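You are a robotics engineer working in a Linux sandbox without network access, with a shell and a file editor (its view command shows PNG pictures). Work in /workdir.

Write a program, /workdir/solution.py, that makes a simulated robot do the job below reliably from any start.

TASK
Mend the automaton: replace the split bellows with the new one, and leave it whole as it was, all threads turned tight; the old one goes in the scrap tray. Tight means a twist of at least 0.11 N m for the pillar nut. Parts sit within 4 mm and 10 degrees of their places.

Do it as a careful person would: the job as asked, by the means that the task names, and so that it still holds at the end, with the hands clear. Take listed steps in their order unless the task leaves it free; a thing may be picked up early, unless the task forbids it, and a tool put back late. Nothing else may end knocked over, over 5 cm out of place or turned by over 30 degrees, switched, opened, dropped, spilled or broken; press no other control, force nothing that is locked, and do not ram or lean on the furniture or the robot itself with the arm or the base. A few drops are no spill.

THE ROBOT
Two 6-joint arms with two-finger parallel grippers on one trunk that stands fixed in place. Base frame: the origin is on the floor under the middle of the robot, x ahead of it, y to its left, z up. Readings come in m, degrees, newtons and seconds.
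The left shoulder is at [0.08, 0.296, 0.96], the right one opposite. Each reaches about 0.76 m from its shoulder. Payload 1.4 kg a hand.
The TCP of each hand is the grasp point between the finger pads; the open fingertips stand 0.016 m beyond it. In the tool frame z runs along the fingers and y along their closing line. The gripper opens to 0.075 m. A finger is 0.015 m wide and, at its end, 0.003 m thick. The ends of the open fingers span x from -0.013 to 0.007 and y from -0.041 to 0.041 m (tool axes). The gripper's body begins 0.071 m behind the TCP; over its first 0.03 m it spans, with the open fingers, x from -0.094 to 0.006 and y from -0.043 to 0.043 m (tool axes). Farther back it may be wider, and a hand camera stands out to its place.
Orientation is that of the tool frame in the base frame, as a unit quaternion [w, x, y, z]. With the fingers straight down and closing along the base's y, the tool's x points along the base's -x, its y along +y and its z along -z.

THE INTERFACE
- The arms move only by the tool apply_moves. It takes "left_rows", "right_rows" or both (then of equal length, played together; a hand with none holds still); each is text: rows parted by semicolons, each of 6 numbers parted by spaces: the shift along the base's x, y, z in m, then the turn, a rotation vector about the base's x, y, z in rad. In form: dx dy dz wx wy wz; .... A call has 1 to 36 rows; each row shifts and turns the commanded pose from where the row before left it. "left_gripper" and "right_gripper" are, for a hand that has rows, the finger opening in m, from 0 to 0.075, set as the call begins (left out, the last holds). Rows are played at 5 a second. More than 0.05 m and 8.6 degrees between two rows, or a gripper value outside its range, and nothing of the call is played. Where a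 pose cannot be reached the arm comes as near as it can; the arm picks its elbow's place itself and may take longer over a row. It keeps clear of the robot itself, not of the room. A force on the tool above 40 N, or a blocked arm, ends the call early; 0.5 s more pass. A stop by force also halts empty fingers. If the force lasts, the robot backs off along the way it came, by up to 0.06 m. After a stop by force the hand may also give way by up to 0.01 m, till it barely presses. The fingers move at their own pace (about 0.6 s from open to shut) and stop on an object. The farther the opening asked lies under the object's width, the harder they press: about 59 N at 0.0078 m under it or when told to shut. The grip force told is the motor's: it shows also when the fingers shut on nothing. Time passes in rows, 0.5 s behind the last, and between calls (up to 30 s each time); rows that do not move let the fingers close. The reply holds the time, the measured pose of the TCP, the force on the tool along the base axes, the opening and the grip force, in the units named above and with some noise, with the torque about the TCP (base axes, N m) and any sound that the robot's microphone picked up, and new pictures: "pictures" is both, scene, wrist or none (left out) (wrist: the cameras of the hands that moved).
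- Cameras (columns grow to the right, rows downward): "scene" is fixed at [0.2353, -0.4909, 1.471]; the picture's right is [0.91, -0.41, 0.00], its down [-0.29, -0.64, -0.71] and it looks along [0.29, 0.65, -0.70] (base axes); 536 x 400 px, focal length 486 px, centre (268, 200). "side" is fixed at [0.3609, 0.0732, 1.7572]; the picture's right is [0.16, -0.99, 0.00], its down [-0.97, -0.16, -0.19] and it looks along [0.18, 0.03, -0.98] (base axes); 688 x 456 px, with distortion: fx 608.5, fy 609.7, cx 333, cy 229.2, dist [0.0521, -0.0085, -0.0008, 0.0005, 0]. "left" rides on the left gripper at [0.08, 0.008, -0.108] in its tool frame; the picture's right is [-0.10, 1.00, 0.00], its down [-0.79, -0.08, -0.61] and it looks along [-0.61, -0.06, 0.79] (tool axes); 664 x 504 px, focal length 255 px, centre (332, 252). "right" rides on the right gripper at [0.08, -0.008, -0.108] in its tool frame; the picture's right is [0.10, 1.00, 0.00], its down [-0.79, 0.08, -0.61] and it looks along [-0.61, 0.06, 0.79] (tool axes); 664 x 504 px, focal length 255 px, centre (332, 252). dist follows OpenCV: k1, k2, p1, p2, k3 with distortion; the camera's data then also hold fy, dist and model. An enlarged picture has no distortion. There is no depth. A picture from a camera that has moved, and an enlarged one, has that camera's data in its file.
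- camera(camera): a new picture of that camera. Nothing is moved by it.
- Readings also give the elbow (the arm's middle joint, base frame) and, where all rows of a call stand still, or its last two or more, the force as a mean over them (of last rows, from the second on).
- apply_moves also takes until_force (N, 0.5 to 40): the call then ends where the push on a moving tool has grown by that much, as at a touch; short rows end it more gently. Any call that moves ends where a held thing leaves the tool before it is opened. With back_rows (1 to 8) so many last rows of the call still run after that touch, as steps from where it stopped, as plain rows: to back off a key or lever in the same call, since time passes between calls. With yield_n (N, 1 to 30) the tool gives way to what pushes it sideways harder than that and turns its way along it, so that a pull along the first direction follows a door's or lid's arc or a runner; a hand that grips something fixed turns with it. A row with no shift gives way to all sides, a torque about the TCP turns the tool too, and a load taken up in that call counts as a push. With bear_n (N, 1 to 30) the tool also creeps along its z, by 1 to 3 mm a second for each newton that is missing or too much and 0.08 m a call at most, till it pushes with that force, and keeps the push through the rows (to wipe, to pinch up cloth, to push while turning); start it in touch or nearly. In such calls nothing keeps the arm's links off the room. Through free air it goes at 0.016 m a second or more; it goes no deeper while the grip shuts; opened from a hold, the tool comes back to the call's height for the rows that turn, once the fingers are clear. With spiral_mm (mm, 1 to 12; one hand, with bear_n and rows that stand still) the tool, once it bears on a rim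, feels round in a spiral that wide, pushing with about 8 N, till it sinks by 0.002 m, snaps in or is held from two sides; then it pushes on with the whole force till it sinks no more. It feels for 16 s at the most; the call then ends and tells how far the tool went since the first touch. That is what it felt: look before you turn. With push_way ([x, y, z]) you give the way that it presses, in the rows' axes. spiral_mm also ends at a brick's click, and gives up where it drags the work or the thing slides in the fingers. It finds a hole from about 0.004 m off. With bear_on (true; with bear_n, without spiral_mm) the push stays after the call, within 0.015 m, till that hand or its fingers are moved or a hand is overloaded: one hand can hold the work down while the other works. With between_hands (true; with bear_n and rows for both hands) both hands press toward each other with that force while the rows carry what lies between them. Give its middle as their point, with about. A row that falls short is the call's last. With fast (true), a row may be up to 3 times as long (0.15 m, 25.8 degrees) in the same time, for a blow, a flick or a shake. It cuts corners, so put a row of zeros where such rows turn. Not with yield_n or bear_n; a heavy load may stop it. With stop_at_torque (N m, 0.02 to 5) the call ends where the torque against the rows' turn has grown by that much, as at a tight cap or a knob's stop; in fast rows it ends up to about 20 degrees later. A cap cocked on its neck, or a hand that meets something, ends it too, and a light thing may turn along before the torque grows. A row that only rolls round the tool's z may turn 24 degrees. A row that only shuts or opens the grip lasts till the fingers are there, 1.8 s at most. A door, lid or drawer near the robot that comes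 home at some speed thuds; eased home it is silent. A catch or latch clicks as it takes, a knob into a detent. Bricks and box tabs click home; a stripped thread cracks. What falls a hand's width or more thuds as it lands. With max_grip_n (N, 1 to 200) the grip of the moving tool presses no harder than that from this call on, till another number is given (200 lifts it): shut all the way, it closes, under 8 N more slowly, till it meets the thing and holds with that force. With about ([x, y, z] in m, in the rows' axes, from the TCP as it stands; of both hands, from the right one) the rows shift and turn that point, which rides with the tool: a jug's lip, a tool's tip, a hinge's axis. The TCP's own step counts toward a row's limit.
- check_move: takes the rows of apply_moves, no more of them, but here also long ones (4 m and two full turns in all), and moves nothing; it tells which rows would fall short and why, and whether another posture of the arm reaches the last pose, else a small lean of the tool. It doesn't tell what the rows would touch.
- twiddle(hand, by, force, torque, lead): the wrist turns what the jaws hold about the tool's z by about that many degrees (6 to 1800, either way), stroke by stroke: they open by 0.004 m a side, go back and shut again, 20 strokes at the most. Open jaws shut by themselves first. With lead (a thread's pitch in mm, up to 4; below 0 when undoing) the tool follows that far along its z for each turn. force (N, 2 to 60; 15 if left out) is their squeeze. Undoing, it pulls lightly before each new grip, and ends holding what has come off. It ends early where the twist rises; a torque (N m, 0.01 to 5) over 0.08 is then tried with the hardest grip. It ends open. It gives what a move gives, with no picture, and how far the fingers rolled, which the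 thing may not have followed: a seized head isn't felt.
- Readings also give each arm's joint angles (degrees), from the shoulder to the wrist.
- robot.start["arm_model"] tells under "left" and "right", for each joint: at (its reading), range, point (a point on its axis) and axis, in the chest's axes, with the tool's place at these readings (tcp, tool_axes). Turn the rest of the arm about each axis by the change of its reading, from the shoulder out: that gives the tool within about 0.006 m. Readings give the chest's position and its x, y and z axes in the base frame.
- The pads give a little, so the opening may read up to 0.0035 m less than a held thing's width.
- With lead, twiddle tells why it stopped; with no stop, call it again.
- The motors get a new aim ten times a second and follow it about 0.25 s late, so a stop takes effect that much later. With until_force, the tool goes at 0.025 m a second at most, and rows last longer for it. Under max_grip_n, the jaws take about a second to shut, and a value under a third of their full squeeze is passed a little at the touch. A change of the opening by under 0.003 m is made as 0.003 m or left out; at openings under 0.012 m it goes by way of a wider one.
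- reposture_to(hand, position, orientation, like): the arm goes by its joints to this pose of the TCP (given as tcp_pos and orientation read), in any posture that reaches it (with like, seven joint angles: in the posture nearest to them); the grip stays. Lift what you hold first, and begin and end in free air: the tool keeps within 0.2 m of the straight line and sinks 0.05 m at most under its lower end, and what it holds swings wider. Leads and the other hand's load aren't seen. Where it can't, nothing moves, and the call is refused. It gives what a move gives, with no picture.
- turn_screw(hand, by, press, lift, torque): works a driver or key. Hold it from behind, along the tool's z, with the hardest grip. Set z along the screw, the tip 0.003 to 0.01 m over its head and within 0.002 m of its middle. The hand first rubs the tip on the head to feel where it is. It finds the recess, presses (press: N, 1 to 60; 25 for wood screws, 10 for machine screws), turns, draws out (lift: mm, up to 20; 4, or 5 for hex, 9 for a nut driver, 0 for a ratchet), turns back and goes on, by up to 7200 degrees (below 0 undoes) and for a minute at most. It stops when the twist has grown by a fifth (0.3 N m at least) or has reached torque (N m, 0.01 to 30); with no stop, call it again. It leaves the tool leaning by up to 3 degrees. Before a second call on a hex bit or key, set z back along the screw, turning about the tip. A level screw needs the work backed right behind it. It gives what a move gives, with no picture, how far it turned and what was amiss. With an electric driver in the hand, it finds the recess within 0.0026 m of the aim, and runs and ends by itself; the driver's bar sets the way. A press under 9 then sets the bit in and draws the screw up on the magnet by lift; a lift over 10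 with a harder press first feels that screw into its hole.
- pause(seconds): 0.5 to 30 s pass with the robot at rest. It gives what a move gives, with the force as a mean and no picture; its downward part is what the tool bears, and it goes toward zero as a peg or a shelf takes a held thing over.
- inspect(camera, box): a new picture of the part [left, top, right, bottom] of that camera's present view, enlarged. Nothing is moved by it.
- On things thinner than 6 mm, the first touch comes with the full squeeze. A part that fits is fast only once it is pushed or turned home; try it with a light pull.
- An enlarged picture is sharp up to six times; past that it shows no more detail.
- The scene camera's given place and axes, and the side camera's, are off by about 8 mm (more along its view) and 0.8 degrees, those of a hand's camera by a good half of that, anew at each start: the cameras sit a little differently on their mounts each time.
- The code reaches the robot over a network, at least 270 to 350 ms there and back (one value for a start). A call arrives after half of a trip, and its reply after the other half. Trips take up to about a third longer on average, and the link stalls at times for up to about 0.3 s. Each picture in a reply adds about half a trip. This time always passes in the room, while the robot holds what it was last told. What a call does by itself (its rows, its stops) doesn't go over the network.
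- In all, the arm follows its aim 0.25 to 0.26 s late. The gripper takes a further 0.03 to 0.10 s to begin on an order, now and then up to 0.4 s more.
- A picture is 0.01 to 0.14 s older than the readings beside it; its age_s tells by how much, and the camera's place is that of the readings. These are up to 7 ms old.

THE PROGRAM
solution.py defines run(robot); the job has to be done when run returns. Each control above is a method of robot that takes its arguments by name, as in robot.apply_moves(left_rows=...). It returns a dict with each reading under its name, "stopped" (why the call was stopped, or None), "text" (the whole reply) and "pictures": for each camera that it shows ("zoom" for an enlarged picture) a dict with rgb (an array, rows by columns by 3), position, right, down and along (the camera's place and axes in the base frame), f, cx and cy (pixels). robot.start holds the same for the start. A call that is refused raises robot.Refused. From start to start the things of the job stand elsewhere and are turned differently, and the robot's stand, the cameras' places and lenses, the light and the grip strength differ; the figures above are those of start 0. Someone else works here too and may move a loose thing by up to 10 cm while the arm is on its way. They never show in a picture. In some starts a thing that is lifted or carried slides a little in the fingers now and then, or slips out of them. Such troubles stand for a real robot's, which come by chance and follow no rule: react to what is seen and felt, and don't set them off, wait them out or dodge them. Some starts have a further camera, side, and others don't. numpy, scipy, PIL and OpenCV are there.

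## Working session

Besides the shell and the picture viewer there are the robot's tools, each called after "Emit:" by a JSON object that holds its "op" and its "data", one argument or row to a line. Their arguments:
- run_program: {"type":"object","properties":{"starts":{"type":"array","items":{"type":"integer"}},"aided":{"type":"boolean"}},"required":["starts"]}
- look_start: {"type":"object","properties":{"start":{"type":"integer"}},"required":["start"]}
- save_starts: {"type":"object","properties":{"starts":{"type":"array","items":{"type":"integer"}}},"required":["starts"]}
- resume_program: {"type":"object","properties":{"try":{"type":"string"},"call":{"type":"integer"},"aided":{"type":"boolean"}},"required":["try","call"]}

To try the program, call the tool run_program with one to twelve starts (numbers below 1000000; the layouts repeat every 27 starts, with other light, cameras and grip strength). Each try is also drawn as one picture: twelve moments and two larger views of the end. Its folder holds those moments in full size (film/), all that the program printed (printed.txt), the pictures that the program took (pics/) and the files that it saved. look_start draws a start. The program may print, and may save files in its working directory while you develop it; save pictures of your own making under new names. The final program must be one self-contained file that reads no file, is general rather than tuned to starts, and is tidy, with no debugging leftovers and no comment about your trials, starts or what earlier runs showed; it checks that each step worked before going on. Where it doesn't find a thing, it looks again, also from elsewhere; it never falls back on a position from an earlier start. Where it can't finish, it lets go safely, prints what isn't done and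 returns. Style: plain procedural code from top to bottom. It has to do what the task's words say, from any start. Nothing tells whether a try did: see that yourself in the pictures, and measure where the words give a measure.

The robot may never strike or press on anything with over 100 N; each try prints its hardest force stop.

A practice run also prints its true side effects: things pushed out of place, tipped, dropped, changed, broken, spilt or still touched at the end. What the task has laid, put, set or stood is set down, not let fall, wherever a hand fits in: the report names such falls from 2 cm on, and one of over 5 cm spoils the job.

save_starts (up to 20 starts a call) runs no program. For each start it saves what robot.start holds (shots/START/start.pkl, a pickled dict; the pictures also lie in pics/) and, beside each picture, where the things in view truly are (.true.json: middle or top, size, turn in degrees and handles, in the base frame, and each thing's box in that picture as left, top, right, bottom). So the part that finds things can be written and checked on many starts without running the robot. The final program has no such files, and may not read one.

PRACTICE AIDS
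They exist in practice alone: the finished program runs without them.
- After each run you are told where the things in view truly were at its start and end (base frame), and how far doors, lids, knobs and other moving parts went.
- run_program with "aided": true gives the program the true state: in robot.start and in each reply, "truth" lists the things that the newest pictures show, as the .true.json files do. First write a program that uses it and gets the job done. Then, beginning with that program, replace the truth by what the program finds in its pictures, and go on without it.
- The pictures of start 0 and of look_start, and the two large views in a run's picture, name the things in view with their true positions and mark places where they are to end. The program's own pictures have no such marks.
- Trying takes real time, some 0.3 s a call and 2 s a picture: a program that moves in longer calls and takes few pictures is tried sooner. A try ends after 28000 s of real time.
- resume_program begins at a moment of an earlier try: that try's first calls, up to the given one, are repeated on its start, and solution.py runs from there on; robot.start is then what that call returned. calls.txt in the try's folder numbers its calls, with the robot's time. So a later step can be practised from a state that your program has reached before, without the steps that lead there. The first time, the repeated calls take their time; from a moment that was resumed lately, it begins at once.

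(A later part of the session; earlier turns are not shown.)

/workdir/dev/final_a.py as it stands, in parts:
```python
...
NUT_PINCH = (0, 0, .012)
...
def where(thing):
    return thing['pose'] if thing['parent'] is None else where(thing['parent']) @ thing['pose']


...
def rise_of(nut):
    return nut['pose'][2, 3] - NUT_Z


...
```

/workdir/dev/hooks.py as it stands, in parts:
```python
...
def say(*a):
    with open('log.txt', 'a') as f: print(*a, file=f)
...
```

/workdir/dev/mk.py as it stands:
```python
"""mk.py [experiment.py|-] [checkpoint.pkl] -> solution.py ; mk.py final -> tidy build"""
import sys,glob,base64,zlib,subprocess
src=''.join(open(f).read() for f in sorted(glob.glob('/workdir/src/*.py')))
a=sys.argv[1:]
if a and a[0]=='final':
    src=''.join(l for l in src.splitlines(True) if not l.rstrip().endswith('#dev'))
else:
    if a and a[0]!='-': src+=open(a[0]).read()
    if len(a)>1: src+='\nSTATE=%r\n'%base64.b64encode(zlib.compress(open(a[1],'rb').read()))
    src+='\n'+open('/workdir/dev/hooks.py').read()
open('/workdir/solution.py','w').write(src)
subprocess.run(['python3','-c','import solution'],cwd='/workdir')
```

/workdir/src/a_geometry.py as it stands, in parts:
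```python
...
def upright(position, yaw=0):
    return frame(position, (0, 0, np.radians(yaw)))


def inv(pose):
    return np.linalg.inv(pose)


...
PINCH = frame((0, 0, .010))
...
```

View /workdir/runs/028_start120/film.png

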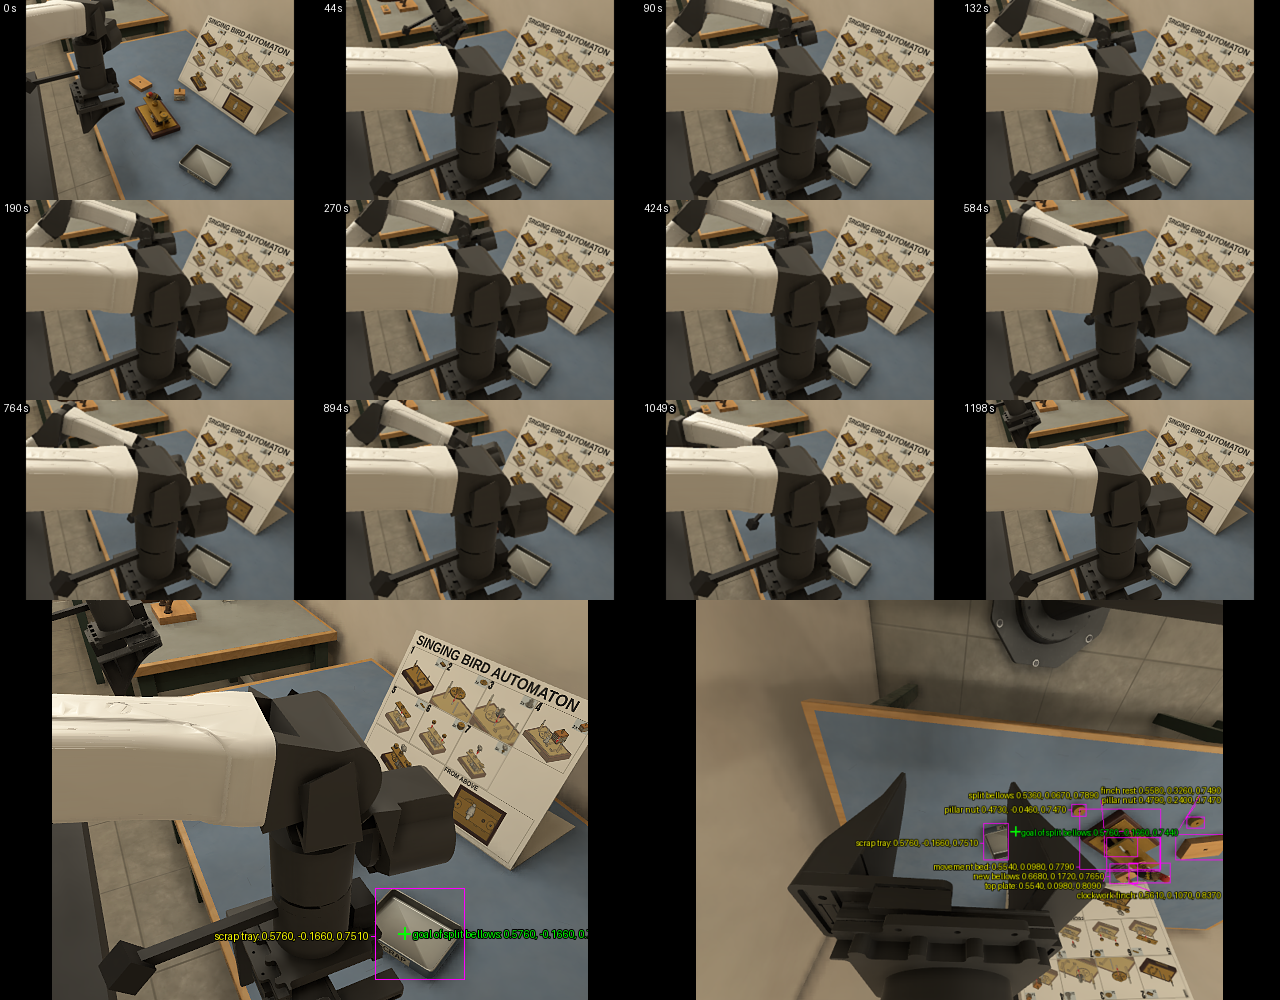

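```bash
cd /workdir && sed -n 150,290p runs/028_start120/log.txt | grep -v "^ sink" | cut -c1-200
```

```text
  #77 look l bed q 0.82 reach 0.005 [ 1.3  1.  -0.9  0.  -0.1 -0.8]
  #78 look l bed q 0.91 reach 0.005 [-0.2 -0.9 -0.5  0.1  0.2 -0.5]
  #79 look l right nut q 0.97 reach 0.003 [ 0.1 -0.2  0.2  0.1  0.5  0.1]
  rise 0.21 (thought 0.00)
STOP stopped in row 7 (left hand): the held thing left the tool; the commanded pose is now the measured one []
MISHAP the right nut can't be turned
===== lay_aside right nut 596.0
  #80 look l bed q 0.21 reach 0.012 [-5.5 -2.2  5.6 -0.9  3.2  3.3]
  #81 look l bed q 0.25 reach 0.025 [ 0.8 -7.3 -3.4 -2.2  3.1  1.2]
  #82 look l bed q 0.29 reach 0.05 [ 0.6 -5.9  0.5 -1.4  5.   2.8]
  go height 0.035
  #83 look l bed q 0.13 reach 0.012 [ 4.7  0.4 -2.8  0.5  0.8 -2.5]
  #84 look l bed q 0.17 reach 0.025 [-15.   -2.8   8.2  -0.7   0.4   3.7]
  #85 look l bed q 0.19 reach 0.05 [-28.    4.8   4.7  -2.6  -2.6   3.3]
  go height 0.035
  #86 look l bed q 0.15 reach 0.012 [-6.4  1.6  3.6 -1.3  0.2  1.8]
  #87 look l bed q 0.16 reach 0.025 [-9.2  0.7  4.9 -0.9 -0.3  2.1]
  #88 look l bed q 0.17 reach 0.05 [-8.9  4.6  3.6 -1.7 -0.5  1.5]
  go height 0.035
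  #89 look l bed q 0.11 reach 0.012 [-0.4 -1.8  3.1 -0.3  0.3 -0.2]
  #90 look l bed q 0.17 reach 0.025 [ -3.6 -21.7   6.5   1.3   2.1   0.8]
  #91 look l bed q 0.23 reach 0.05 [  0.  -12.5  -0.2  -2.9   2.   -1.2]
  go height 0.035
   comb 0.40 [0. 0. 1.] [570.  97. -30.]
   comb 0.12 [0. 0. 1.] [545.  56. -30.]
   comb 0.10 [0. 0. 1.] [595. 139.  -6.]
   comb 0.31 [0. 0. 1.] [571.  98. -30.]
  #94 look l bed q 0.89 reach 0.015 [-2.2  0.3 -1.5 -0.1 -0.5  0.3]
FOUND bed [573.06  97.54 732.65  -0.     0.   -30.3 ] [0. 0. 1.]
  #95 look l bed q 0.88 reach 0.012 [-0.1 -0.5 -0.2 -0.1 -0.5  0.1]
  #96 look l bed q 0.87 reach 0.005 [-1.  -0.3 -0.6  0.1 -0.5 -0.1]
  #97 look l right nut q 0.92 reach 0.005 [ 1.8 -0.2 -2.3  0.8  1.1  0.3]
PLAN [-11.  30. -58.  52.]
  go height 0.035
  #98 look l bed q 0.90 reach 0.012 [-0.7 -5.7  3.1 -0.6  0.4 -0.6]
  go height 0.035
  #99 look l bed q 0.96 reach 0.005 [ 0.9 -5.   0.8 -0.6  0.  -0.2]
  go height 0.035
  #100 look l bed q 0.91 reach 0.005 [-1.4 -1.3  0.7  0.1 -0.4  0.2]
  go height 0.035
  #101 look l bed q 0.90 reach 0.012 [ 0.9  1.9 -0.5 -0.2  0.4 -0.6]
  #102 look l bed q 0.90 reach 0.005 [-3.6  2.6  0.9  0.2  0.1  0.1]
  #103 look l bed q 0.90 reach 0.005 [-0.6 -1.5 -0.6  0.3  0.2  0. ]
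 round  t 702.9 pinch [ -0.3 -62.4  75.1] yaw 0 lag [-2.3  5.6 -1.7] F [1.5, -2.1, 1.1] Tz 0.05 gap 0.0322 thing [  0.  -62.   64.3  -0.   -0.    0. ] 
  #104 look l bed q 0.91 reach 0.005 [ 1.  -3.4  0.6 -0.4  0.3 -0.5]
  #105 look l bed q 0.93 reach 0.005 [ 1.1 -1.2  1.   0.1 -0.4  0.3]
  #106 look l bed q 0.90 reach 0.005 [-0.8  0.6 -0.5  0.4  0.   0.1]
  #107 look l right nut q 0.96 reach 0.003 [-0.  -0.3  0.1  0.5  0.5  0.1]
  rise 0.11 (thought 0.00)
  #108 look l bed q 0.92 reach 0.005 [-0.6 -0.1  0.4  0.  -0.1 -0.5]
  #109 look l right nut q 0.99 reach 0.003 [ 0.1 -0.2 -0.1  0.5  0.2  0. ]
  rise 2.33 (thought 2.44)
  #110 look l bed q 0.91 reach 0.005 [-0.8  0.1  0.   0.1  0.  -0.5]
  #111 look l right nut q 0.99 reach 0.003 [-0.1 -0.1 -0.2  0.2  0.   0. ]
  rise 4.73 (thought 4.89)
STOP stopped in row 8 (left hand): the held thing left the tool; the commanded pose is now the measured one []
MISHAP the right nut can't be turned
===== lay_aside right nut 865.5
  #112 look l bed q 0.94 reach 0.012 [ 1.8 -0.2 -0.7 -0.3 -0.2 -0.5]
  #113 look l bed q 0.94 reach 0.005 [-0.4  0.2  0.4 -0.3 -0.  -0.5]
  #114 look l right nut q 0.95 reach 0.005 [-0.3  0.2  0.   0.8  0.5  0.6]
HOLD right nut yaw -30 tilt 25 ease 1
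  go height 0.035
  #115 look l bed q 0.93 reach 0.012 [ 5.9 -5.3  1.1 -0.3  0.3 -2.3]
  #116 look l bed q 0.91 reach 0.005 [ 2.5 -2.8  0.5  0.2 -0.2 -1.4]
  #117 look l bed q 0.90 reach 0.005 [ 0.3 -0.4 -1.   0.1 -0.2 -1.2]
 round  t 896.6 pinch [ -0.2 -61.7  80.2] yaw 1 lag [ 1.8 -0.8 -0.1] F [0.5, -0.8, 0.1] Tz 0.0 gap 0.032 thing [ -0.4 -61.9  69.3   0.4   0.8   0.6] 
 closed t 897.9 pinch [ -0.5 -62.5  79. ] yaw 0 lag [ 2.3 -0.3  1.1] F [-3.2, 2.8, 0.4] Tz -0.03 gap 0.0223 thing [ -0.4 -61.9  69.3   0.4   0.8   0.6] 
 lift   t 899.7 pinch [ -0.8 -62.1  79.1] yaw 1 lag [ 2.1 -0.5  9. ] F [-7.6, 3.9, -3.4] Tz 0.02 gap 0.0223 thing [ -0.7 -62.   69.4   0.5   0.8   0.7] 
 lift   t 901.8 pinch [-11.  -61.7  79.6] yaw 1 lag [10.8 -5.3 22.8] F [-4.1, 2.2, -5.7] Tz -0.06 gap 0.0223 thing [-11.4 -61.5  70.    0.8   3.9   1. ] 
MISHAP the right nut is stuck
===== lay_aside right nut 905.3
  #118 look l bed q 0.92 reach 0.012 [ 7.1 -4.   1.8 -0.5 -0.6  2.8]
  #119 look l bed q 0.92 reach 0.005 [-0.1 -0.   0.1 -0.3 -0.4  2.2]
  #120 look l right nut q 0.83 reach 0.005 [ 0.2 -0.2 -0.5 -0.5 -0.6  0.5]
PLAN [-11.  30. -58.  52.]
  go height 0.035
  #121 look l bed q 0.89 reach 0.012 [ 0.7 -2.  -0.8 -0.1  0.2  2.7]
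  go height 0.035
  #122 look l bed q 0.87 reach 0.005 [ 1.1 -1.8  0.5 -0.4  0.   2.5]
  go height 0.035
  #123 look l bed q 0.92 reach 0.005 [ 1.2 -3.2  0.4  0.2 -0.3  2.4]
  go height 0.035
  #124 look l bed q 0.89 reach 0.012 [-0.6  0.1  0.4 -0.1  0.2  1.7]
  #125 look l bed q 0.92 reach 0.005 [ 1.3 -1.9  0.2  0.3  0.   2.4]
  #126 look l bed q 0.92 reach 0.005 [ 0.3 -0.1  0.3  0.1 -0.   2. ]
 round  t 956.0 pinch [ -0.  -61.7  80.6] yaw 0 lag [ 3.  -0.5  0.6] F [-2.3, 0.9, -0.3] Tz 0.03 gap 0.0323 thing [  0.  -62.   68.8  -0.   -0.    0. ] 
  #127 look l bed q 0.89 reach 0.005 [ 2.5 -0.9 -0.5 -0.1 -0.1  1.2]
  #128 look l bed q 0.94 reach 0.005 [ 0.4 -1.6  0.6  0.1 -0.3  1.7]
  #129 look l bed q 0.92 reach 0.005 [-0.4 -0.5  0.2  0.2  0.2  0.9]
  #130 look l right nut q 0.99 reach 0.003 [-0.1 -0.2  0.3 -0.1  0.1  0. ]
  rise 4.83 (thought 4.50)
 lift   t 1011.6 pinch [ -2.4 -61.4  83.1] yaw 52 lag [ 1.6 -1.4  6. ] F [-3.4, 2.3, -1.4] Tz -0.03 gap 0.0221 thing [ -2.1 -60.9  70.5   0.1   0.2   0.1] 
 lift   t 1013.7 pinch [ -2.4 -61.6  97.7] yaw 53 lag [ 2.7 -2.1  5.5] F [-1.1, 0.8, 0.4] Tz -0.01 gap 0.0221 thing [ -2.2 -61.1  85.1   0.1   0.7   0.2] 
 lift   t 1015.4 pinch [ -1.2 -61.9 104.5] yaw 52 lag [ 2.6 -1.8  6.8] F [3.0, -0.8, -0.2] Tz -0.01 gap 0.0221 thing [ -0.9 -61.4  91.9   0.1   0.1  -0.2] 
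 lift   t 1017.3 pinch [ -1.8 -62.4 114.8] yaw 52 lag [ 3.1 -1.4  5.9] F [2.3, -2.0, 0.3] Tz -0.02 gap 0.0221 thing [ -1.4 -62.  102.2  -0.4   0.   -0.2] 
SPOT [  -0.08 -164.51   -1.48    0.     -0.     -0.16]
  go height 0.065
  #131 look l bed q 0.88 reach 0.012 [ 9.7 -4.6  1.  -0.1 -0.2  1.5]
  #132 look l right nut q 0.99 reach 0.002 [-1.2 -0.5 -0.2  0.1 -0.7  0. ]
 open   t 1040.2 pinch [  -1.6 -163.2   10.2] yaw 52 lag [ 1.4 -1.5  1.3] F [0.1, 0.8, -0.3] Tz 0.04 gap 0.0322 thing [  -0.3 -163.     0.2    0.1   -0.1   -0.1] 
  #134 look l right nut q 1.00 reach 0.005 [-0.2 -1.4  0.5 -0.6  0.7 -2.5]
CHECKPOINT 2 call 467 wall 1730
===== lay_aside plate 1041.9
MISHAP the hand can't get at the plate
===== lay_aside plate 1041.9
  go height 0.035
  #135 look l bed q 0.96 reach 0.012 [-3.1  0.9  2.8 -1.2  0.5  0.8]
  #136 look l plate q 0.95 reach 0.01 [ 0.5 -0.3  2.3  0.  -0.2 -1.4]
  #137 look l plate q 0.93 reach 0.01 [ 0.5 -0.3 -6.4 -0.  -0.1 -1.5]
  #138 look l plate q 0.94 reach 0.01 [  0.6  -0.4 -15.3   0.2  -0.4  -1.2]
  #139 look l plate q 0.94 reach 0.01 [  0.5  -0.3 -15.2   8.9  14.4  -1.3]
  #140 look l plate q 0.95 reach 0.01 [  0.6  -0.4 -15.3  -8.5 -15.3  -1.2]
  #141 look l plate q 0.35 reach 0.01 [-2.9 -0.3 -4.1  1.4  0.4 -0.9]
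  #142 look l plate q 0.55 reach 0.01 [-3.2  0.4  3.1  0.3 -3.6  0.3]
  #143 look l bed q 0.79 reach 0.012 [ 0.7 -3.1 -1.5  0.3  0.2  1.5]
  #144 look l bed q 0.78 reach 0.005 [-0.2 -1.9 -0.3  0.3  0.1  1.6]
  #145 look l plate q 0.95 reach 0.005 [ 1.  -2.  -2.3  0.5 -0.6  0.5]
  go height 0.035
  #146 look l bed q 0.78 reach 0.012 [ 0.3 -1.7  0.1  0.1  0.2  1.4]
  finch [1.03 1.07 1.08 1.03 1.05 1.06 1.05 1.08] True
MISHAP the hand can't get at the plate
===== lay_aside plate 1070.9
  go height 0.035
  #148 look l bed q 0.96 reach 0.012 [-0.7  3.4  1.6 -0.9  0.3  1. ]
  #149 look l plate q 0.93 reach 0.01 [ 0.4 -0.4  2.1 -0.1 -0.1 -1.5]
  #150 look l plate q 0.94 reach 0.01 [ 0.4 -0.3 -6.7 -0.1 -0.1 -1.5]
  #151 look l plate q 0.94 reach 0.01 [  0.3  -0.3 -15.3  -0.1  -0.1  -1.5]
  #152 look l plate q 0.93 reach 0.01 [  0.5  -0.4 -15.4   8.8  14.5  -1.5]
  #153 look l plate q 0.93 reach 0.01 [  0.2  -0.3 -15.1  -9.  -14.7  -1.5]
  #154 look l plate q 0.33 reach 0.01 [-4.1  0.1 -2.4 -0.5  1.1 -2.2]
```

```bash
cd /workdir && ls runs/028_start120 | head -20; head -5 runs/028_start120/calls.txt | cut -c1-400; grep -n "" runs/028_start120/calls.txt | sed -n 95,125p | cut -c1-300
```

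```text
calls.txt
ck_0.pkl
ck_1.pkl
ck_2.pkl
film
film.png
log.pkl
log.txt
pics
printed.txt
solution.py
1 2.8 s apply_moves
2 3.1 s inspect
3 5.0 s apply_moves
4 5.4 s inspect
5 7.4 s apply_moves
95:95 226.4 s apply_moves
96:96 229.7 s apply_moves
97:97 232.4 s apply_moves
98:98 235.7 s apply_moves
99:99 238.4 s apply_moves
100:100 241.7 s apply_moves
101:101 244.5 s apply_moves
102:102 247.8 s apply_moves
103:103 250.6 s apply_moves
104:104 253.9 s apply_moves
105:105 256.2 s apply_moves
106:106 256.6 s inspect
107:107 257.9 s inspect
108:108 260.1 s apply_moves
109:109 263.5 s apply_moves
110:110 266.2 s apply_moves
111:111 270.2 s apply_moves
112:112 271.8 s apply_moves
113:113 274.1 s apply_moves
114:114 274.4 s inspect
115:115 275.4 s inspect
116:116 276.3 s inspect
117:117 280.7 s apply_moves
118:118 281.1 s inspect
119:119 284.7 s apply_moves
120:120 285.1 s inspect
121:121 287.6 s apply_moves
122:122 288.7 s apply_moves
123:123 289.9 s apply_moves
124:124 291.4 s apply_moves
125:125 291.8 s inspect
```

```bash
cd /workdir && awk '$2>570 && $2<606' runs/028_start120/calls.txt; python3 dev/mont.py runs/028_start120 "[75,76,77,78,80,83]" 3 520 0; cat dev/mont.py; grep -c "left the tool" runs/*/log.txt | grep -v ":0"
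```

```text
260 570.2 s apply_moves
261 571.7 s apply_moves
262 572.0 s inspect
263 574.5 s apply_moves
264 575.6 s apply_moves
265 576.7 s apply_moves
266 577.7 s apply_moves
267 580.2 s apply_moves
268 580.6 s inspect
269 584.1 s apply_moves
270 584.5 s inspect
271 587.6 s apply_moves
272 587.9 s inspect
273 589.7 s inspect
274 592.6 s apply_moves
275 596.0 s apply_moves
276 597.8 s apply_moves
277 600.4 s apply_moves
278 600.8 s inspect
279 602.3 s inspect
280 604.2 s inspect
"""mont.py RUN "[idx]" cols width [overlay 0/1]"""
import pickle,sys,numpy as np,cv2
def mont(ims,out,cols=3,w=None):
    if w: ims=[cv2.resize(i,(w,int(w*504/664)),interpolation=cv2.INTER_AREA) for i in ims]
    while len(ims)%cols: ims.append(np.zeros_like(ims[0]))
    cv2.imwrite(out,np.vstack([np.hstack(ims[i:i+cols]) for i in range(0,len(ims),cols)]))
def load(run):
    L=pickle.load(open(run+'/log.pkl','rb'))
    return L
def pic(l): return dict(l['pic'],rgb=cv2.imdecode(l['jpg'],1)[:,:,::-1])
def show(l,i,spots=None):
    im=cv2.imdecode(l['jpg'],1)
    if spots is not None:
        for u in spots: im[int(round(u[1])),int(round(u[0]))]=(0,255,0)
    im=cv2.resize(im,(664,504)); cv2.putText(im,'%d %s'%(i,l['tag']),(5,20),0,0.6,(0,255,0),2); return im
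if __name__=='__main__':
    L=load(sys.argv[1]); a=sys.argv
    ims=[show(L[i],i,L[i].get('spots') if len(a)<6 or a[5]=='1' else None) for i in eval(a[2])]
    mont(ims,'/workdir/dev/out.png',int(a[3]) if len(a)>3 else 3,int(a[4]) if len(a)>4 else None)
runs/008_start8/log.txt:1
runs/009_start3/log.txt:1
runs/014_start1/log.txt:1
runs/015_start16/log.txt:1
runs/015_start5/log.txt:1
runs/015_start9/log.txt:1
runs/017_start0/log.txt:1
runs/017_start16/log.txt:1
runs/017_start7/log.txt:2
runs/019_start28/log.txt:11
runs/019_start35/log.txt:3
runs/019_start37/log.txt:8
runs/019_start40/log.txt:3
runs/019_start42/log.txt:1
runs/019_start45/log.txt:1
runs/019_start46/log.txt:1
runs/023_start54/log.txt:1
runs/023_start66/log.txt:1
runs/023_start73/log.txt:1
runs/024_start89/log.txt:1
runs/028_start108/log.txt:1
runs/028_start120/log.txt:4
```

View /workdir/dev/out.png

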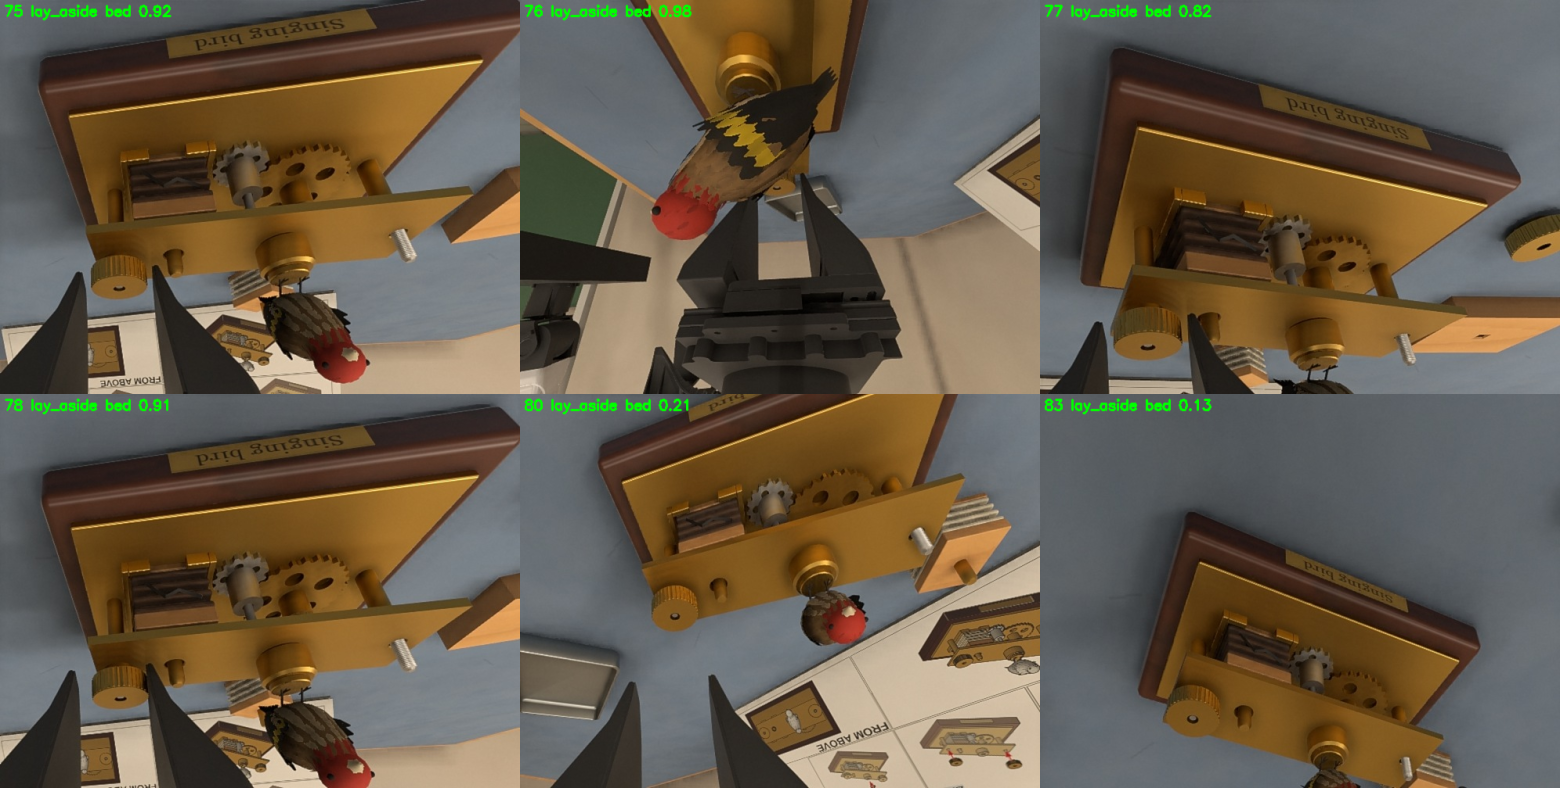

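```bash
cd /workdir && cat src/b_models.py && cat > solution.py <<'EOF'
def run(robot):
    s = robot.start
    print(s['text'][:900])
    r = robot.inspect(camera='left', box=[230, 180, 434, 335])
    print([(t['name'], t['centre'], t['yaw'], t.get('tilt')) for t in r.get('truth', []) if 'centre' in t])
    r = robot.camera(camera='left')
    print([(t['name'], t['centre'], t['yaw'], t.get('tilt')) for t in r.get('truth', []) if 'centre' in t])
    robot.camera(camera='right')
    robot.inspect(camera='right', box=[440, 220, 640, 372])
EOF
```

```text
# ---------------------------------------------------------------- the things

# Colours of top and side faces: log red/green, log green/blue, log brightness.
TABLE = (-.05, -.05, .3)
WOOD = ((.32, .2, -.35), (.25, .1, -.5))
BRASS = ((.35, .87, .1), (.43, 1.05, -.2))
LABEL = ((.25, .54, -.18),) * 2
STEEL = ((.15, .2, .2), (.18, .27, 0))
PINE = ((.36, .55, .4), (.38, .55, .05))
PIPE = ((.35, .87, -.1), (.5, .95, -.25))
NEW_FOLDS = ((.11, .22, .35),) * 2
OLD_FOLDS = ((.29, .26, -.85),) * 2
RIM = ((.1, .14, .6),) * 2
TIN = ((.1, .14, -.1),) * 2
BORE = ((.3, .5, -1.2), BRASS[1])

# Places in the bed's frame: its origin is on the table, x away from the label.
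PILLAR_Y = .062
FLOOR_Z = .024
PLATE_Z = .0606
NUT_Z = .0643
STUD_TOP_Z = .078
BOSS_Y = .012
BELLOWS_Y = -.036
FINCH_HEAD = (-.0155, BOSS_Y, .059)  # from the middle of the plate's underside
PITCH = .0008
THREAD = .005
NUT_PINCH = (0, 0, .012)
ANY_YAW = range(0, 360, 15)
LOW_TILTS = range(-35, 41, 5)  # how far the hand can lean when it works on the table's top


def bed_solids():
    solids = [rounded_box(.055, .085, .021, .005, WOOD),
              box(.045, .075, (.021, FLOOR_Z), BRASS),
              box(.0002, .0352, (.0039, .0166), LABEL, (-.055, 0)),
              box(.0255, .0205, (FLOOR_Z, .031), None, (0, BELLOWS_Y))]
    for radius, at in ((.025, (.008, .03)), (.012, (-.011, -.002))):
        solids += [rod(radius, (FLOOR_Z, .031), None, at), rod(.007, (.031, .045), None, at),
                   rod(.0025, (.045, .06), None, at)]
    for y in (-PILLAR_Y, PILLAR_Y):
        solids += [rod(.0038, (FLOOR_Z, PLATE_Z), BRASS, (0, y)),
                   rod(.0024, (PLATE_Z, STUD_TOP_Z), STEEL, (0, y))]
    return solids


def plate_solids():
    return [box(.023, .0724, (0, .0037), BRASS),
            rod(.0101, (.0037, .0174), BRASS, (0, BOSS_Y))]


def finch_solids():
    balls = ((*FINCH_HEAD[::2], .0085), (-.003, .043, .012), (.026, .022, .003), (0, .021, .005))
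    ways = np.vstack([np.eye(3), -np.eye(3), corners(1, 1, (-1, 1)) / np.sqrt(3)])
    return [solid(np.vstack([(x, BOSS_Y, z) + (radius + .002) * ways for x, z, radius in balls]), None)]


def nut_solids():
    return [rod(.0127, (.0055, .015), BRASS), rod(.0067, (0, .0055), BRASS), rod(.0029, (-.0001, .0151), BORE)]


def bellows_solids(folds):
    return [box(.022, .017, (0, .0045), PINE), box(.0215, .0165, (.0045, .027), folds),
            box(.022, .017, (.027, .034), PINE), rod(.0032, (.034, .051), PIPE)]


def tray_solids():
    return [rounded_sheet(.066, .051, (.0205, .0215), .01, RIM),
            rounded_sheet(.0636, .0486, (.021, .0216), .0076, TIN),
            box(.06, .045, (0, .0205), (TABLE, TABLE))]


def hand_solids(gap):
    """The two fingers, the gripper's body and the camera, in the tool's frame."""
    sections = [(.0165, -.007, .0033), (-.002, -.026, .007), (-.08, -.105, .029)]
    fingers = [solid([(x, side * (gap / 2 + y), z) for z, back, thickness in sections[k:k + 2]
                      for x, y in ((.007, -.0005), (.007, thickness), (back, -.0005), (back, .6 * thickness))], None)
               for side in (-1, 1) for k in (0, 1)]
    return fingers + [box(.06, .06, (-.13, -.064), None, (-.045, 0)),
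                      box(.06, .035, (-.18, -.09), None, (.06, 0))]


def round_holds(pinch, tilts):
    return [(3 * tilt, grasp(pinch, yaw, tilt)) for tilt in tilts for yaw in ANY_YAW]


def plate_holds():
    """Holds across the plate, as near to its middle as the finch allows, the firmest first."""
    holds = []
    for rank, tilt in enumerate((0, 5, 10, -20, -25, -30, 15, 20, -15)):
        lean = np.radians(abs(tilt))
        y, yaw = (-.009 - .065 * np.tan(lean), -90) if tilt >= 0 else (.031, 90)
        holds.append((100 * rank, grasp((0, y, .0065 * np.cos(lean) + .007 * np.sin(lean) - .003), yaw, tilt)))
    return holds


def standing(solids, turns, holds=()):
    """A stance: the thing's solids, the yaws at which it looks different, its holds and its own axis."""
    return dict(solids=solids, turns=turns, holds=holds, axis=np.array([0., 0., 1.]))


def lying(solids, lean, roll, pinch, opening):
    """The stance of a thing that has fallen over; the holds that lie most along its axis cost least."""
    pose = grounded(solids, frame(turn=(0, np.radians(lean), 0)) @ upright((0, 0, 0), roll))
    solids = [solid(apply(pose, points_of([body])), body['colour']) for body in solids]
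    pinch, axis = np.maximum(apply(pose, pinch), (-1, -1, .0105)), pose[:3, 2]
    fingers, points = hand_solids(opening), edge_points(solids, .002)
    spins, yaws = (ANY_YAW, (0,)) if lean == 180 else (range(-45, 46, 15), (0, 180))
    holds = [frame(pinch, np.radians(spin) * axis) @ grasp((0, 0, 0), yaw, tilt)
             for spin in spins for yaw in yaws for tilt in LOW_TILTS]
    depths = [max(0, .0005 - apply(hold, points_of(fingers))[:, 2].min()) for hold in holds]
    holds = [raised(hold, depth) for hold, depth in zip(holds, depths) if depth < .003 and hold[2, 2] < -.7]
    holds = [(10 * np.degrees(np.arccos(-hold[:3, 2] @ axis * .999)) + 400 * abs(hold[2, 1]), hold) for hold in holds
             if distance_to(fingers, apply(inv(hold), points)).min() > 0]
    return dict(solids=solids, turns=(0,) if lean == 180 else ANY_YAW, holds=holds, axis=axis)


# Each kind of part has its stances, its grip, the height over its seat at which it meets its
# guide (entry) and comes to rest when it is let go (proud), and the yaws at which it fits.

def nut_kind():
    stances = [standing(nut_solids(), (0,), round_holds(NUT_PINCH, range(15, 36, 5)))]
    stances += [lying(nut_solids(), lean, 0, (0, 0, .0105), .032) for lean in (45, 90, 135, 180)]
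    return dict(stances=stances, width=.025, opening=.032, weight=0, entry=.0137, proud=THREAD, yaws=ANY_YAW)


def plate_kind():
    stances = [standing(plate_solids(), ANY_YAW, plate_holds())]
    return dict(stances=stances, width=.046, opening=.062, weight=3, entry=.0174, proud=0, yaws=(0,))


def bellows_kind(folds):
    stances = [standing(bellows_solids(folds), range(0, 180, 15), round_holds((0, 0, .0435), range(20, 46, 5)))]
    stances += [lying(bellows_solids(folds), 90, roll, (0, 0, .047), .022) for roll in (0, 90)]
    return dict(stances=stances, width=.0064, opening=.022, weight=0, entry=.007, proud=0, yaws=(0, 180))


def add_thing(job, name, pose, parent, stances, **traits):
    """A thing rides on its parent, another thing or a hand; with none it is on the table."""
    job['things'][name] = dict(stances[0], name=name, pose=pose, parent=parent, stances=stances, tried=[], **traits)
    return job['things'][name]


def stands(thing):
    return thing['axis'][2] == 1


def where(thing):
    return thing['pose'] if thing['parent'] is None else where(thing['parent']) @ thing['pose']


def put(thing, pose, parent=None):
    thing.update(parent=parent, pose=pose if parent is None else inv(where(parent)) @ pose)


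def rides_on(thing, other):
    return thing is other or (thing['parent'] is not None and rides_on(thing['parent'], other))


def solids_of(things, view):
    return [body for thing in things for body in placed(thing['solids'], inv(view) @ where(thing))]


def with_riders(job, thing):
    return [other for other in job['things'].values() if rides_on(other, thing)]


def all_but(job, thing):
    return [other for other in job['things'].values() if not rides_on(other, thing)]
```

Emit:
{"op": "resume_program", "data": {
  "try": "028_start120",
  "call": 111,
  "aided": true
}}

```text
start 120: the program ran to its end; ended at 273 s after 4 calls; force stops 0; side effects: none; picture: runs/029_start120/film.png
truly, at the start (base frame, m): great wheel middle [0.538, 0.12, 0.772], turned -90.0 degrees; song pinion middle [0.519, 0.088, 0.774], turned -90.0 degrees; new bellows middle [0.668, 0.172, 0.765], turned -118.0 degrees; top plate middle [0.53, 0.09, 0.809], turned -90.0 degrees; pillar nut middle [0.53, 0.152, 0.811], turned -90.0 degrees; pillar nut middle [0.53, 0.028, 0.811], turned -90.0 degrees; clockwork finch middle [0.531, 0.102, 0.837], turned -90.0 degrees; split bellows middle [0.53, 0.054, 0.789], turned -90.0 degrees; scrap top [0.576, -0.166, 0.744], turned -64.0 degrees; movement bed middle [0.53, 0.09, 0.779], turned -90.0 degrees; finch rest middle [0.558, 0.326, 0.749], turned -74.0 degrees; scrap tray middle [0.576, -0.166, 0.751], turned -64.0 degrees
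truly, at the end (base frame, m): great wheel middle [0.536, 0.12, 0.772], turned -89.0 degrees; song pinion middle [0.517, 0.088, 0.774], turned -89.0 degrees; new bellows middle [0.668, 0.172, 0.765], turned -118.0 degrees; top plate middle [0.528, 0.09, 0.809], turned -89.0 degrees; pillar nut middle [0.527, 0.152, 0.816], turned 27.0 degrees; pillar nut middle [0.529, 0.028, 0.811], turned -89.0 degrees; clockwork finch middle [0.529, 0.102, 0.837], turned -89.0 degrees; split bellows middle [0.529, 0.054, 0.789], turned -89.0 degrees; scrap top [0.576, -0.166, 0.744], turned -64.0 degrees; movement bed middle [0.528, 0.09, 0.779], turned -89.0 degrees; finch rest middle [0.558, 0.326, 0.749], turned -74.0 degrees; automaton leaflet middle [0.856, 0.099, 0.873], turned -79.0 degrees; scrap tray middle [0.576, -0.166, 0.751], turned -64.0 degrees
time_s: 270.2
left_tcp_pos: [0.5398, 0.1681, 0.8348]
left_orientation: [0.14, -0.312, 0.936, 0.086]
left_force: [-0.1, -0.5, -0.9]
left_torque: [0.02, -0.09, 0.0]
left_finger_gap: 0.0
left_grasp_force: 40.0
left_joint angles: [17.2, 56.7, 0.0, 52.8, 62.9, 107.4, 53.0]
left_elbow: [0.29, 0.229, 1.1048]
right_tcp_pos: [0.2992, -0.3308, 0.9902]
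right_orientation: [0.0, -0.001, 1.0, -0.005]
right_force: [0.0, 0.5, 0.4]
right_torque: [-0.02, 0.01, -0.01]
right_finger_gap: 0.075
right_grasp_force: 0.1
right_joint angles: [-5.9, 2.7, 0.0, 99.5, 77.8, 90.6, -6.0]
right_elbow: [0.0921, -0.303, 1.2239]
left joints allow a turn about the tool's z of: [180.0, -60.0]
chest position: [-0.0, -0.0002, 0.96]
chest axes: [[1.0, 0.0, 0.0], [0.0, 1.0, 0.0], [0.0, 0.0, 1.0]]
stopped in row 10 (left hand): the held thing left the tool; the commanded pose is now the measured one
[('great wheel', [0.536, 0.12, 0.772], -89.0, 0), ('song pinion', [0.517, 0.088, 0.774], -89.0, 0), ('new bellows', [0.668, 0.172, 0.765], -118.0, 0), ('top plate', [0.528, 0.09, 0.809], -89.0, 0), ('pillar nut', [0.527, 0.152, 0.816], 27.0, 0), ('pillar nut', [0.529, 0.028, 0.811], -89.0, 0), ('clockwork finch', [0.529, 0.102, 0.837], -89.0, 0), ('split bellows', [0.529, 0.054, 0.789], -89.0, 0), ('movement bed', [0.528, 0.09, 0.779], -89.0, 0), ('finch rest', [0.558, 0.326, 0.749], -74.0, 0), ('automaton leaflet', [0.856, 0.099, 0.873], -79.0, 0), ('scrap tray', [0.576, -0.166, 0.751], -64.0, 0)]
[('great wheel', [0.536, 0.12, 0.772], -89.0, 0), ('song pinion', [0.517, 0.088, 0.774], -89.0, 0), ('new bellows', [0.668, 0.172, 0.765], -118.0, 0), ('top plate', [0.528, 0.09, 0.809], -89.0, 0), ('pillar nut', [0.527, 0.152, 0.816], 27.0, 0), ('pillar nut', [0.529, 0.028, 0.811], -89.0, 0), ('clockwork finch', [0.529, 0.102, 0.837], -89.0, 0), ('split bellows', [0.529, 0.054, 0.789], -89.0, 0), ('movement bed', [0.528, 0.09, 0.779], -89.0, 0), ('finch rest', [0.558, 0.326, 0.749], -74.0, 0), ('automaton leaflet', [0.856, 0.099, 0.873], -79.0, 0), ('scrap tray', [0.576, -0.166, 0.751], -64.0, 0)]
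```

Emit:
{"op": "resume_program", "data": {
  "try": "028_start120",
  "call": 274,
  "aided": true
}}

```text
start 120: the program ran to its end; ended at 595 s after 4 calls; force stops 0; side effects: sb nut1 is still touched; sb split is still touched; picture: runs/030_start120/film.png
truly, at the start (base frame, m): great wheel middle [0.538, 0.12, 0.772], turned -90.0 degrees; song pinion middle [0.519, 0.088, 0.774], turned -90.0 degrees; new bellows middle [0.668, 0.172, 0.765], turned -118.0 degrees; top plate middle [0.53, 0.09, 0.809], turned -90.0 degrees; pillar nut middle [0.53, 0.152, 0.811], turned -90.0 degrees; pillar nut middle [0.53, 0.028, 0.811], turned -90.0 degrees; clockwork finch middle [0.531, 0.102, 0.837], turned -90.0 degrees; split bellows middle [0.53, 0.054, 0.789], turned -90.0 degrees; scrap top [0.576, -0.166, 0.744], turned -64.0 degrees; movement bed middle [0.53, 0.09, 0.779], turned -90.0 degrees; finch rest middle [0.558, 0.326, 0.749], turned -74.0 degrees; scrap tray middle [0.576, -0.166, 0.751], turned -64.0 degrees
truly, at the end (base frame, m): great wheel middle [0.58, 0.119, 0.772], turned -116.0 degrees; song pinion middle [0.549, 0.099, 0.774], turned -116.0 degrees; new bellows middle [0.668, 0.172, 0.765], turned -118.0 degrees; top plate middle [0.56, 0.095, 0.809], turned -116.0 degrees; pillar nut middle [0.479, 0.24, 0.747], turned 147.0 degrees; pillar nut middle [0.532, 0.039, 0.811], turned -118.0 degrees; clockwork finch middle [0.566, 0.105, 0.837], turned -116.0 degrees; split bellows middle [0.545, 0.063, 0.79], turned -115.0 degrees; scrap top [0.576, -0.166, 0.744], turned -64.0 degrees; movement bed middle [0.559, 0.095, 0.779], turned -116.0 degrees; scrap tray middle [0.576, -0.166, 0.751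], turned -64.0 degrees; finch rest middle [0.558, 0.326, 0.749], turned -74.0 degrees; automaton leaflet middle [0.856, 0.099, 0.873], turned -79.0 degrees
time_s: 592.6
left_tcp_pos: [0.5194, 0.0629, 0.8208]
left_orientation: [0.121, 0.607, 0.771, -0.151]
left_force: [-14.3, 5.5, -0.5]
left_torque: [0.07, -0.23, 0.87]
left_finger_gap: 0.0323
left_grasp_force: 0.0
left_joint angles: [24.5, 61.4, 0.0, 47.6, 61.3, 69.8, -50.2]
left_elbow: [0.289, 0.196, 1.0868]
right_tcp_pos: [0.2992, -0.3308, 0.9902]
right_orientation: [0.0, -0.001, 1.0, -0.005]
right_force: [-0.4, 0.6, 0.2]
right_torque: [-0.03, 0.01, -0.02]
right_finger_gap: 0.075
right_grasp_force: 0.1
right_joint angles: [-5.9, 2.7, 0.0, 99.5, 77.8, 90.5, -6.0]
right_elbow: [0.0921, -0.303, 1.2239]
left joints allow a turn about the tool's z of: [60.0, -180.0]
chest position: [-0.0, -0.0001, 0.96]
chest axes: [[1.0, 0.0, 0.0], [0.0, 1.0, -0.0001], [0.0, 0.0001, 1.0]]
[('great wheel', [0.58, 0.119, 0.772], -116.0, 0), ('song pinion', [0.549, 0.099, 0.774], -116.0, 0), ('new bellows', [0.668, 0.172, 0.765], -118.0, 0), ('top plate', [0.56, 0.095, 0.809], -116.0, 0), ('pillar nut', [0.479, 0.24, 0.747], 147.0, 0), ('pillar nut', [0.532, 0.039, 0.811], -118.0, 0), ('clockwork finch', [0.566, 0.105, 0.837], -116.0, 0), ('split bellows', [0.545, 0.063, 0.79], -116.0, 1), ('movement bed', [0.559, 0.095, 0.779], -116.0, 0), ('scrap tray', [0.576, -0.166, 0.751], -64.0, 0), ('finch rest', [0.558, 0.326, 0.749], -74.0, 0), ('automaton leaflet', [0.856, 0.099, 0.873], -79.0, 0)]
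[('great wheel', [0.58, 0.119, 0.772], -116.0, 0), ('song pinion', [0.549, 0.099, 0.774], -116.0, 0), ('new bellows', [0.668, 0.172, 0.765], -118.0, 0), ('top plate', [0.56, 0.095, 0.809], -116.0, 0), ('pillar nut', [0.479, 0.24, 0.747], 147.0, 0), ('pillar nut', [0.532, 0.039, 0.811], -118.0, 0), ('clockwork finch', [0.566, 0.105, 0.837], -116.0, 0), ('split bellows', [0.545, 0.063, 0.79], -116.0, 1), ('movement bed', [0.559, 0.095, 0.779], -116.0, 0), ('scrap tray', [0.576, -0.166, 0.751], -64.0, 0), ('finch rest', [0.558, 0.326, 0.749], -74.0, 0), ('automaton leaflet', [0.856, 0.099, 0.873], -79.0, 0)]
```

```bash
cd /workdir && cp dev/final_a.py solution.py; ls runs/029_start120/pics runs/030_start120/pics; python3 - <<'EOF'
import cv2,glob,numpy as np
ims=[]
for r in ('029','030'):
    fs=sorted(glob.glob(f'/workdir/runs/{r}_start120/pics/*.png'))
    print(fs)
    ims.append(np.hstack([cv2.resize(cv2.imread(f),(520,395)) for f in (fs[-4],fs[-3],fs[-1])]))
cv2.imwrite('/workdir/dev/out.png',np.vstack(ims))
EOF
```

```text
runs/029_start120/pics:
143_zoom.json
143_zoom.png
144_left.json
144_left.png
145_right.json
145_right.png
146_zoom.json
146_zoom.png

runs/030_start120/pics:
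321_zoom.json
321_zoom.png
322_left.json
322_left.png
323_right.json
323_right.png
324_zoom.json
324_zoom.png
['/workdir/runs/029_start120/pics/143_zoom.png', '/workdir/runs/029_start120/pics/144_left.png', '/workdir/runs/029_start120/pics/145_right.png', '/workdir/runs/029_start120/pics/146_zoom.png']
['/workdir/runs/030_start120/pics/321_zoom.png', '/workdir/runs/030_start120/pics/322_left.png', '/workdir/runs/030_start120/pics/323_right.png', '/workdir/runs/030_start120/pics/324_zoom.png']
```

View /workdir/dev/out.png

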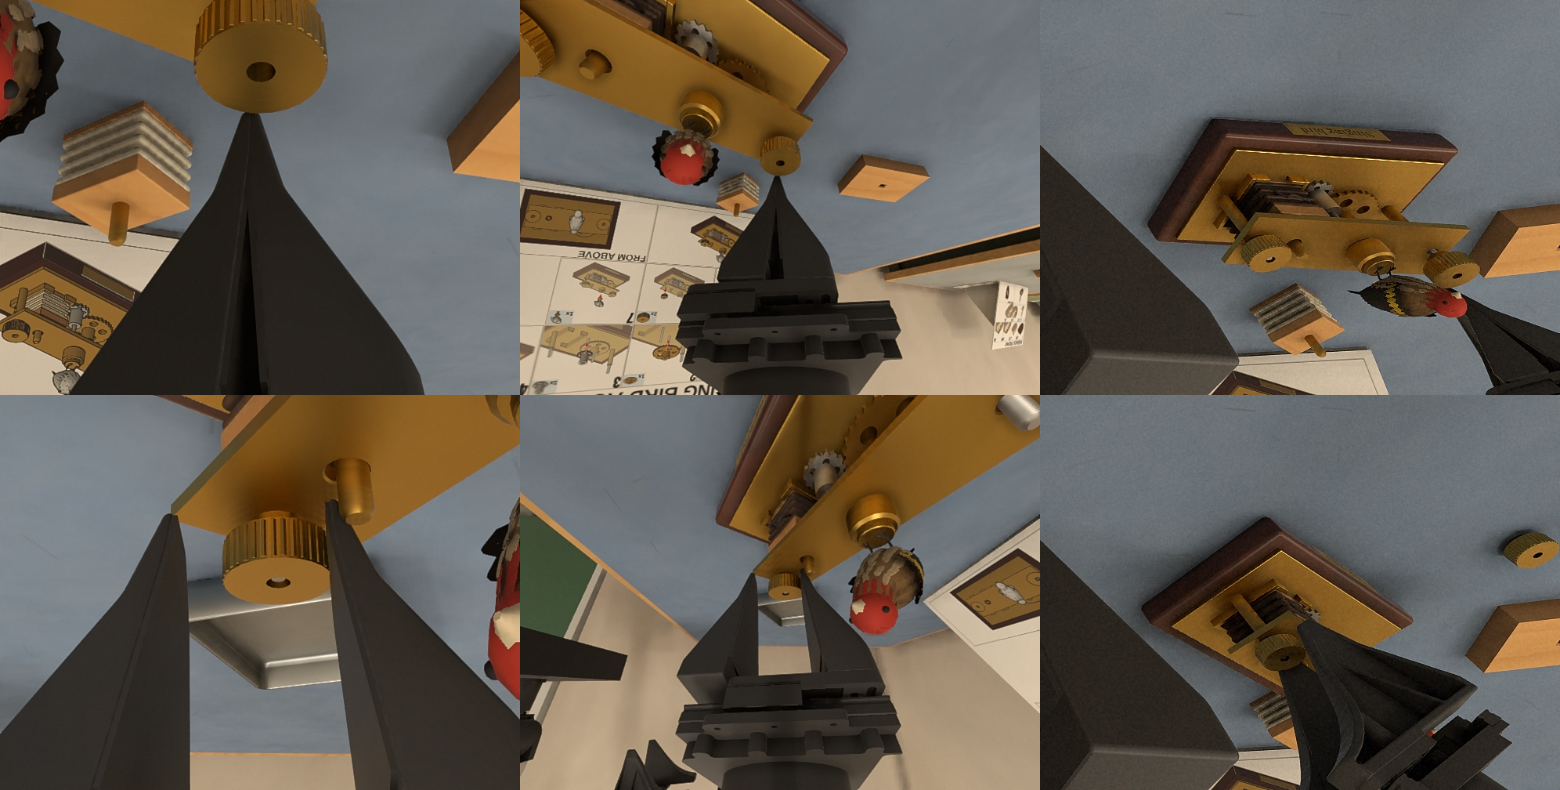

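```bash
cd /workdir && cp -r src dev/src_028 && cat > dev/e17.py <<'EOF'

# ---- log every swing
STEPS = STEPS[:2]
_swing = swing
def swing(job, hand, nut, end, gap, force=30, **options):
    free = _swing(job, hand, nut, end, gap, force, **options)
    off = (inv(where(nut) @ upright(NUT_PINCH, end)) @ hand['pose'] @ PINCH)[:3, 3] * 1000
    say('   SW', nut['name'][0], 'open' if gap else 'shut', 'yaw %.0f' % end, 'off', off.round(1), 'F', hand['force'], 'Tz', hand['torque'][2], 'gap', hand['gap'], 'rise %.2f' % (rise_of(nut) * 1000))
    if rise_of(nut) > .0042:
        r = job['robot'].inspect(camera='left', box=[200, 150, 464, 350])
        say('      T', [(t['centre'], t['yaw'], t['tilt']) for t in r['truth'] if 'centre' in t and t['name'] in ('pillar nut', 'movement bed')])
    return free
EOF
python3 dev/mk.py dev/e17.py; grep -n "PINCH" src/a_geometry.py; sed -n 1,100p src/a_geometry.py
```

```text
93:PINCH = frame((0, 0, .010))
98:    return upright(position, yaw) @ frame(turn=(0, np.radians(180 - tilt), 0)) @ inv(PINCH)
103:    return PINCH @ frame(turn=(0, np.radians(angle), 0)) @ inv(PINCH)
"""Mend the singing-bird automaton by changing its bellows.

The left hand unscrews the two pillar nuts and lays them and the top plate, with
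the finch on it, on the table. The right hand puts the split bellows in the tray.
The left hand then seats the new bellows and the plate and screws the nuts tight.

Poses are 4 x 4 matrices; lengths are in metres and angles, unless they are
rotation vectors, in degrees. Every thing is a set of convex solids whose edges
are fitted to the pictures of the hand cameras.
"""
from itertools import chain

import cv2
import numpy as np
from scipy.linalg import block_diag
from scipy.spatial import ConvexHull
from scipy.spatial.transform import Rotation


class Mishap(Exception):
    """A step did not go as it should."""


class Impasse(Exception):
    """A step has failed again and again."""


# ---------------------------------------------------------------- poses

def frame(position=(0, 0, 0), turn=(0, 0, 0)):
    pose = np.eye(4)
    pose[:3, :3] = Rotation.from_rotvec(turn).as_matrix()
    pose[:3, 3] = position
    return pose


def from_axes(position, axes):
    return frame(position, Rotation.from_matrix(np.transpose(axes)).as_rotvec())


def upright(position, yaw=0):
    return frame(position, (0, 0, np.radians(yaw)))


def inv(pose):
    return np.linalg.inv(pose)


def apply(pose, points):
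    return np.asarray(points) @ pose[:3, :3].T + pose[:3, 3]


def turn_of(pose):
    return Rotation.from_matrix(pose[:3, :3]).as_rotvec()


def yaw_of(pose):
    return np.degrees(np.arctan2(-pose[0, 1], pose[1, 1]))


def difference(start, end):
    """The shift and the turn, in base axes, that lead from one pose to another."""
    return np.r_[end[:3, 3] - start[:3, 3], turn_of(end @ inv(start))]


def changed(pose, change):
    result = frame(turn=change[3:]) @ pose
    result[:3, 3] = pose[:3, 3] + change[:3]
    return result


def between(start, end, share):
    """A pose on the way from one to another; the yaw never passes through the back."""
    first, last = [inv(upright(pose[:3, 3], yaw_of(pose))) @ pose for pose in (start, end)]
    place = (1 - share) * start[:3, 3] + share * end[:3, 3]
    yaw = (1 - share) * yaw_of(start) + share * yaw_of(end)
    return upright(place, yaw) @ changed(first, share * difference(first, last))


def raised(pose, height):
    return frame((0, 0, height)) @ pose


def levelled(pose, pivot):
    """A pose turned upright about a point."""
    return frame(pivot, np.cross(pose[:3, 2], (0, 0, 1))) @ frame(-pivot) @ pose


def norm(vectors):
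    return np.linalg.norm(vectors, axis=-1)


PINCH = frame((0, 0, .010))


def grasp(position, yaw, tilt):
    """The tool's pose that pinches at a place, with the fingers leaning out along `yaw`."""
    return upright(position, yaw) @ frame(turn=(0, np.radians(180 - tilt), 0)) @ inv(PINCH)
```

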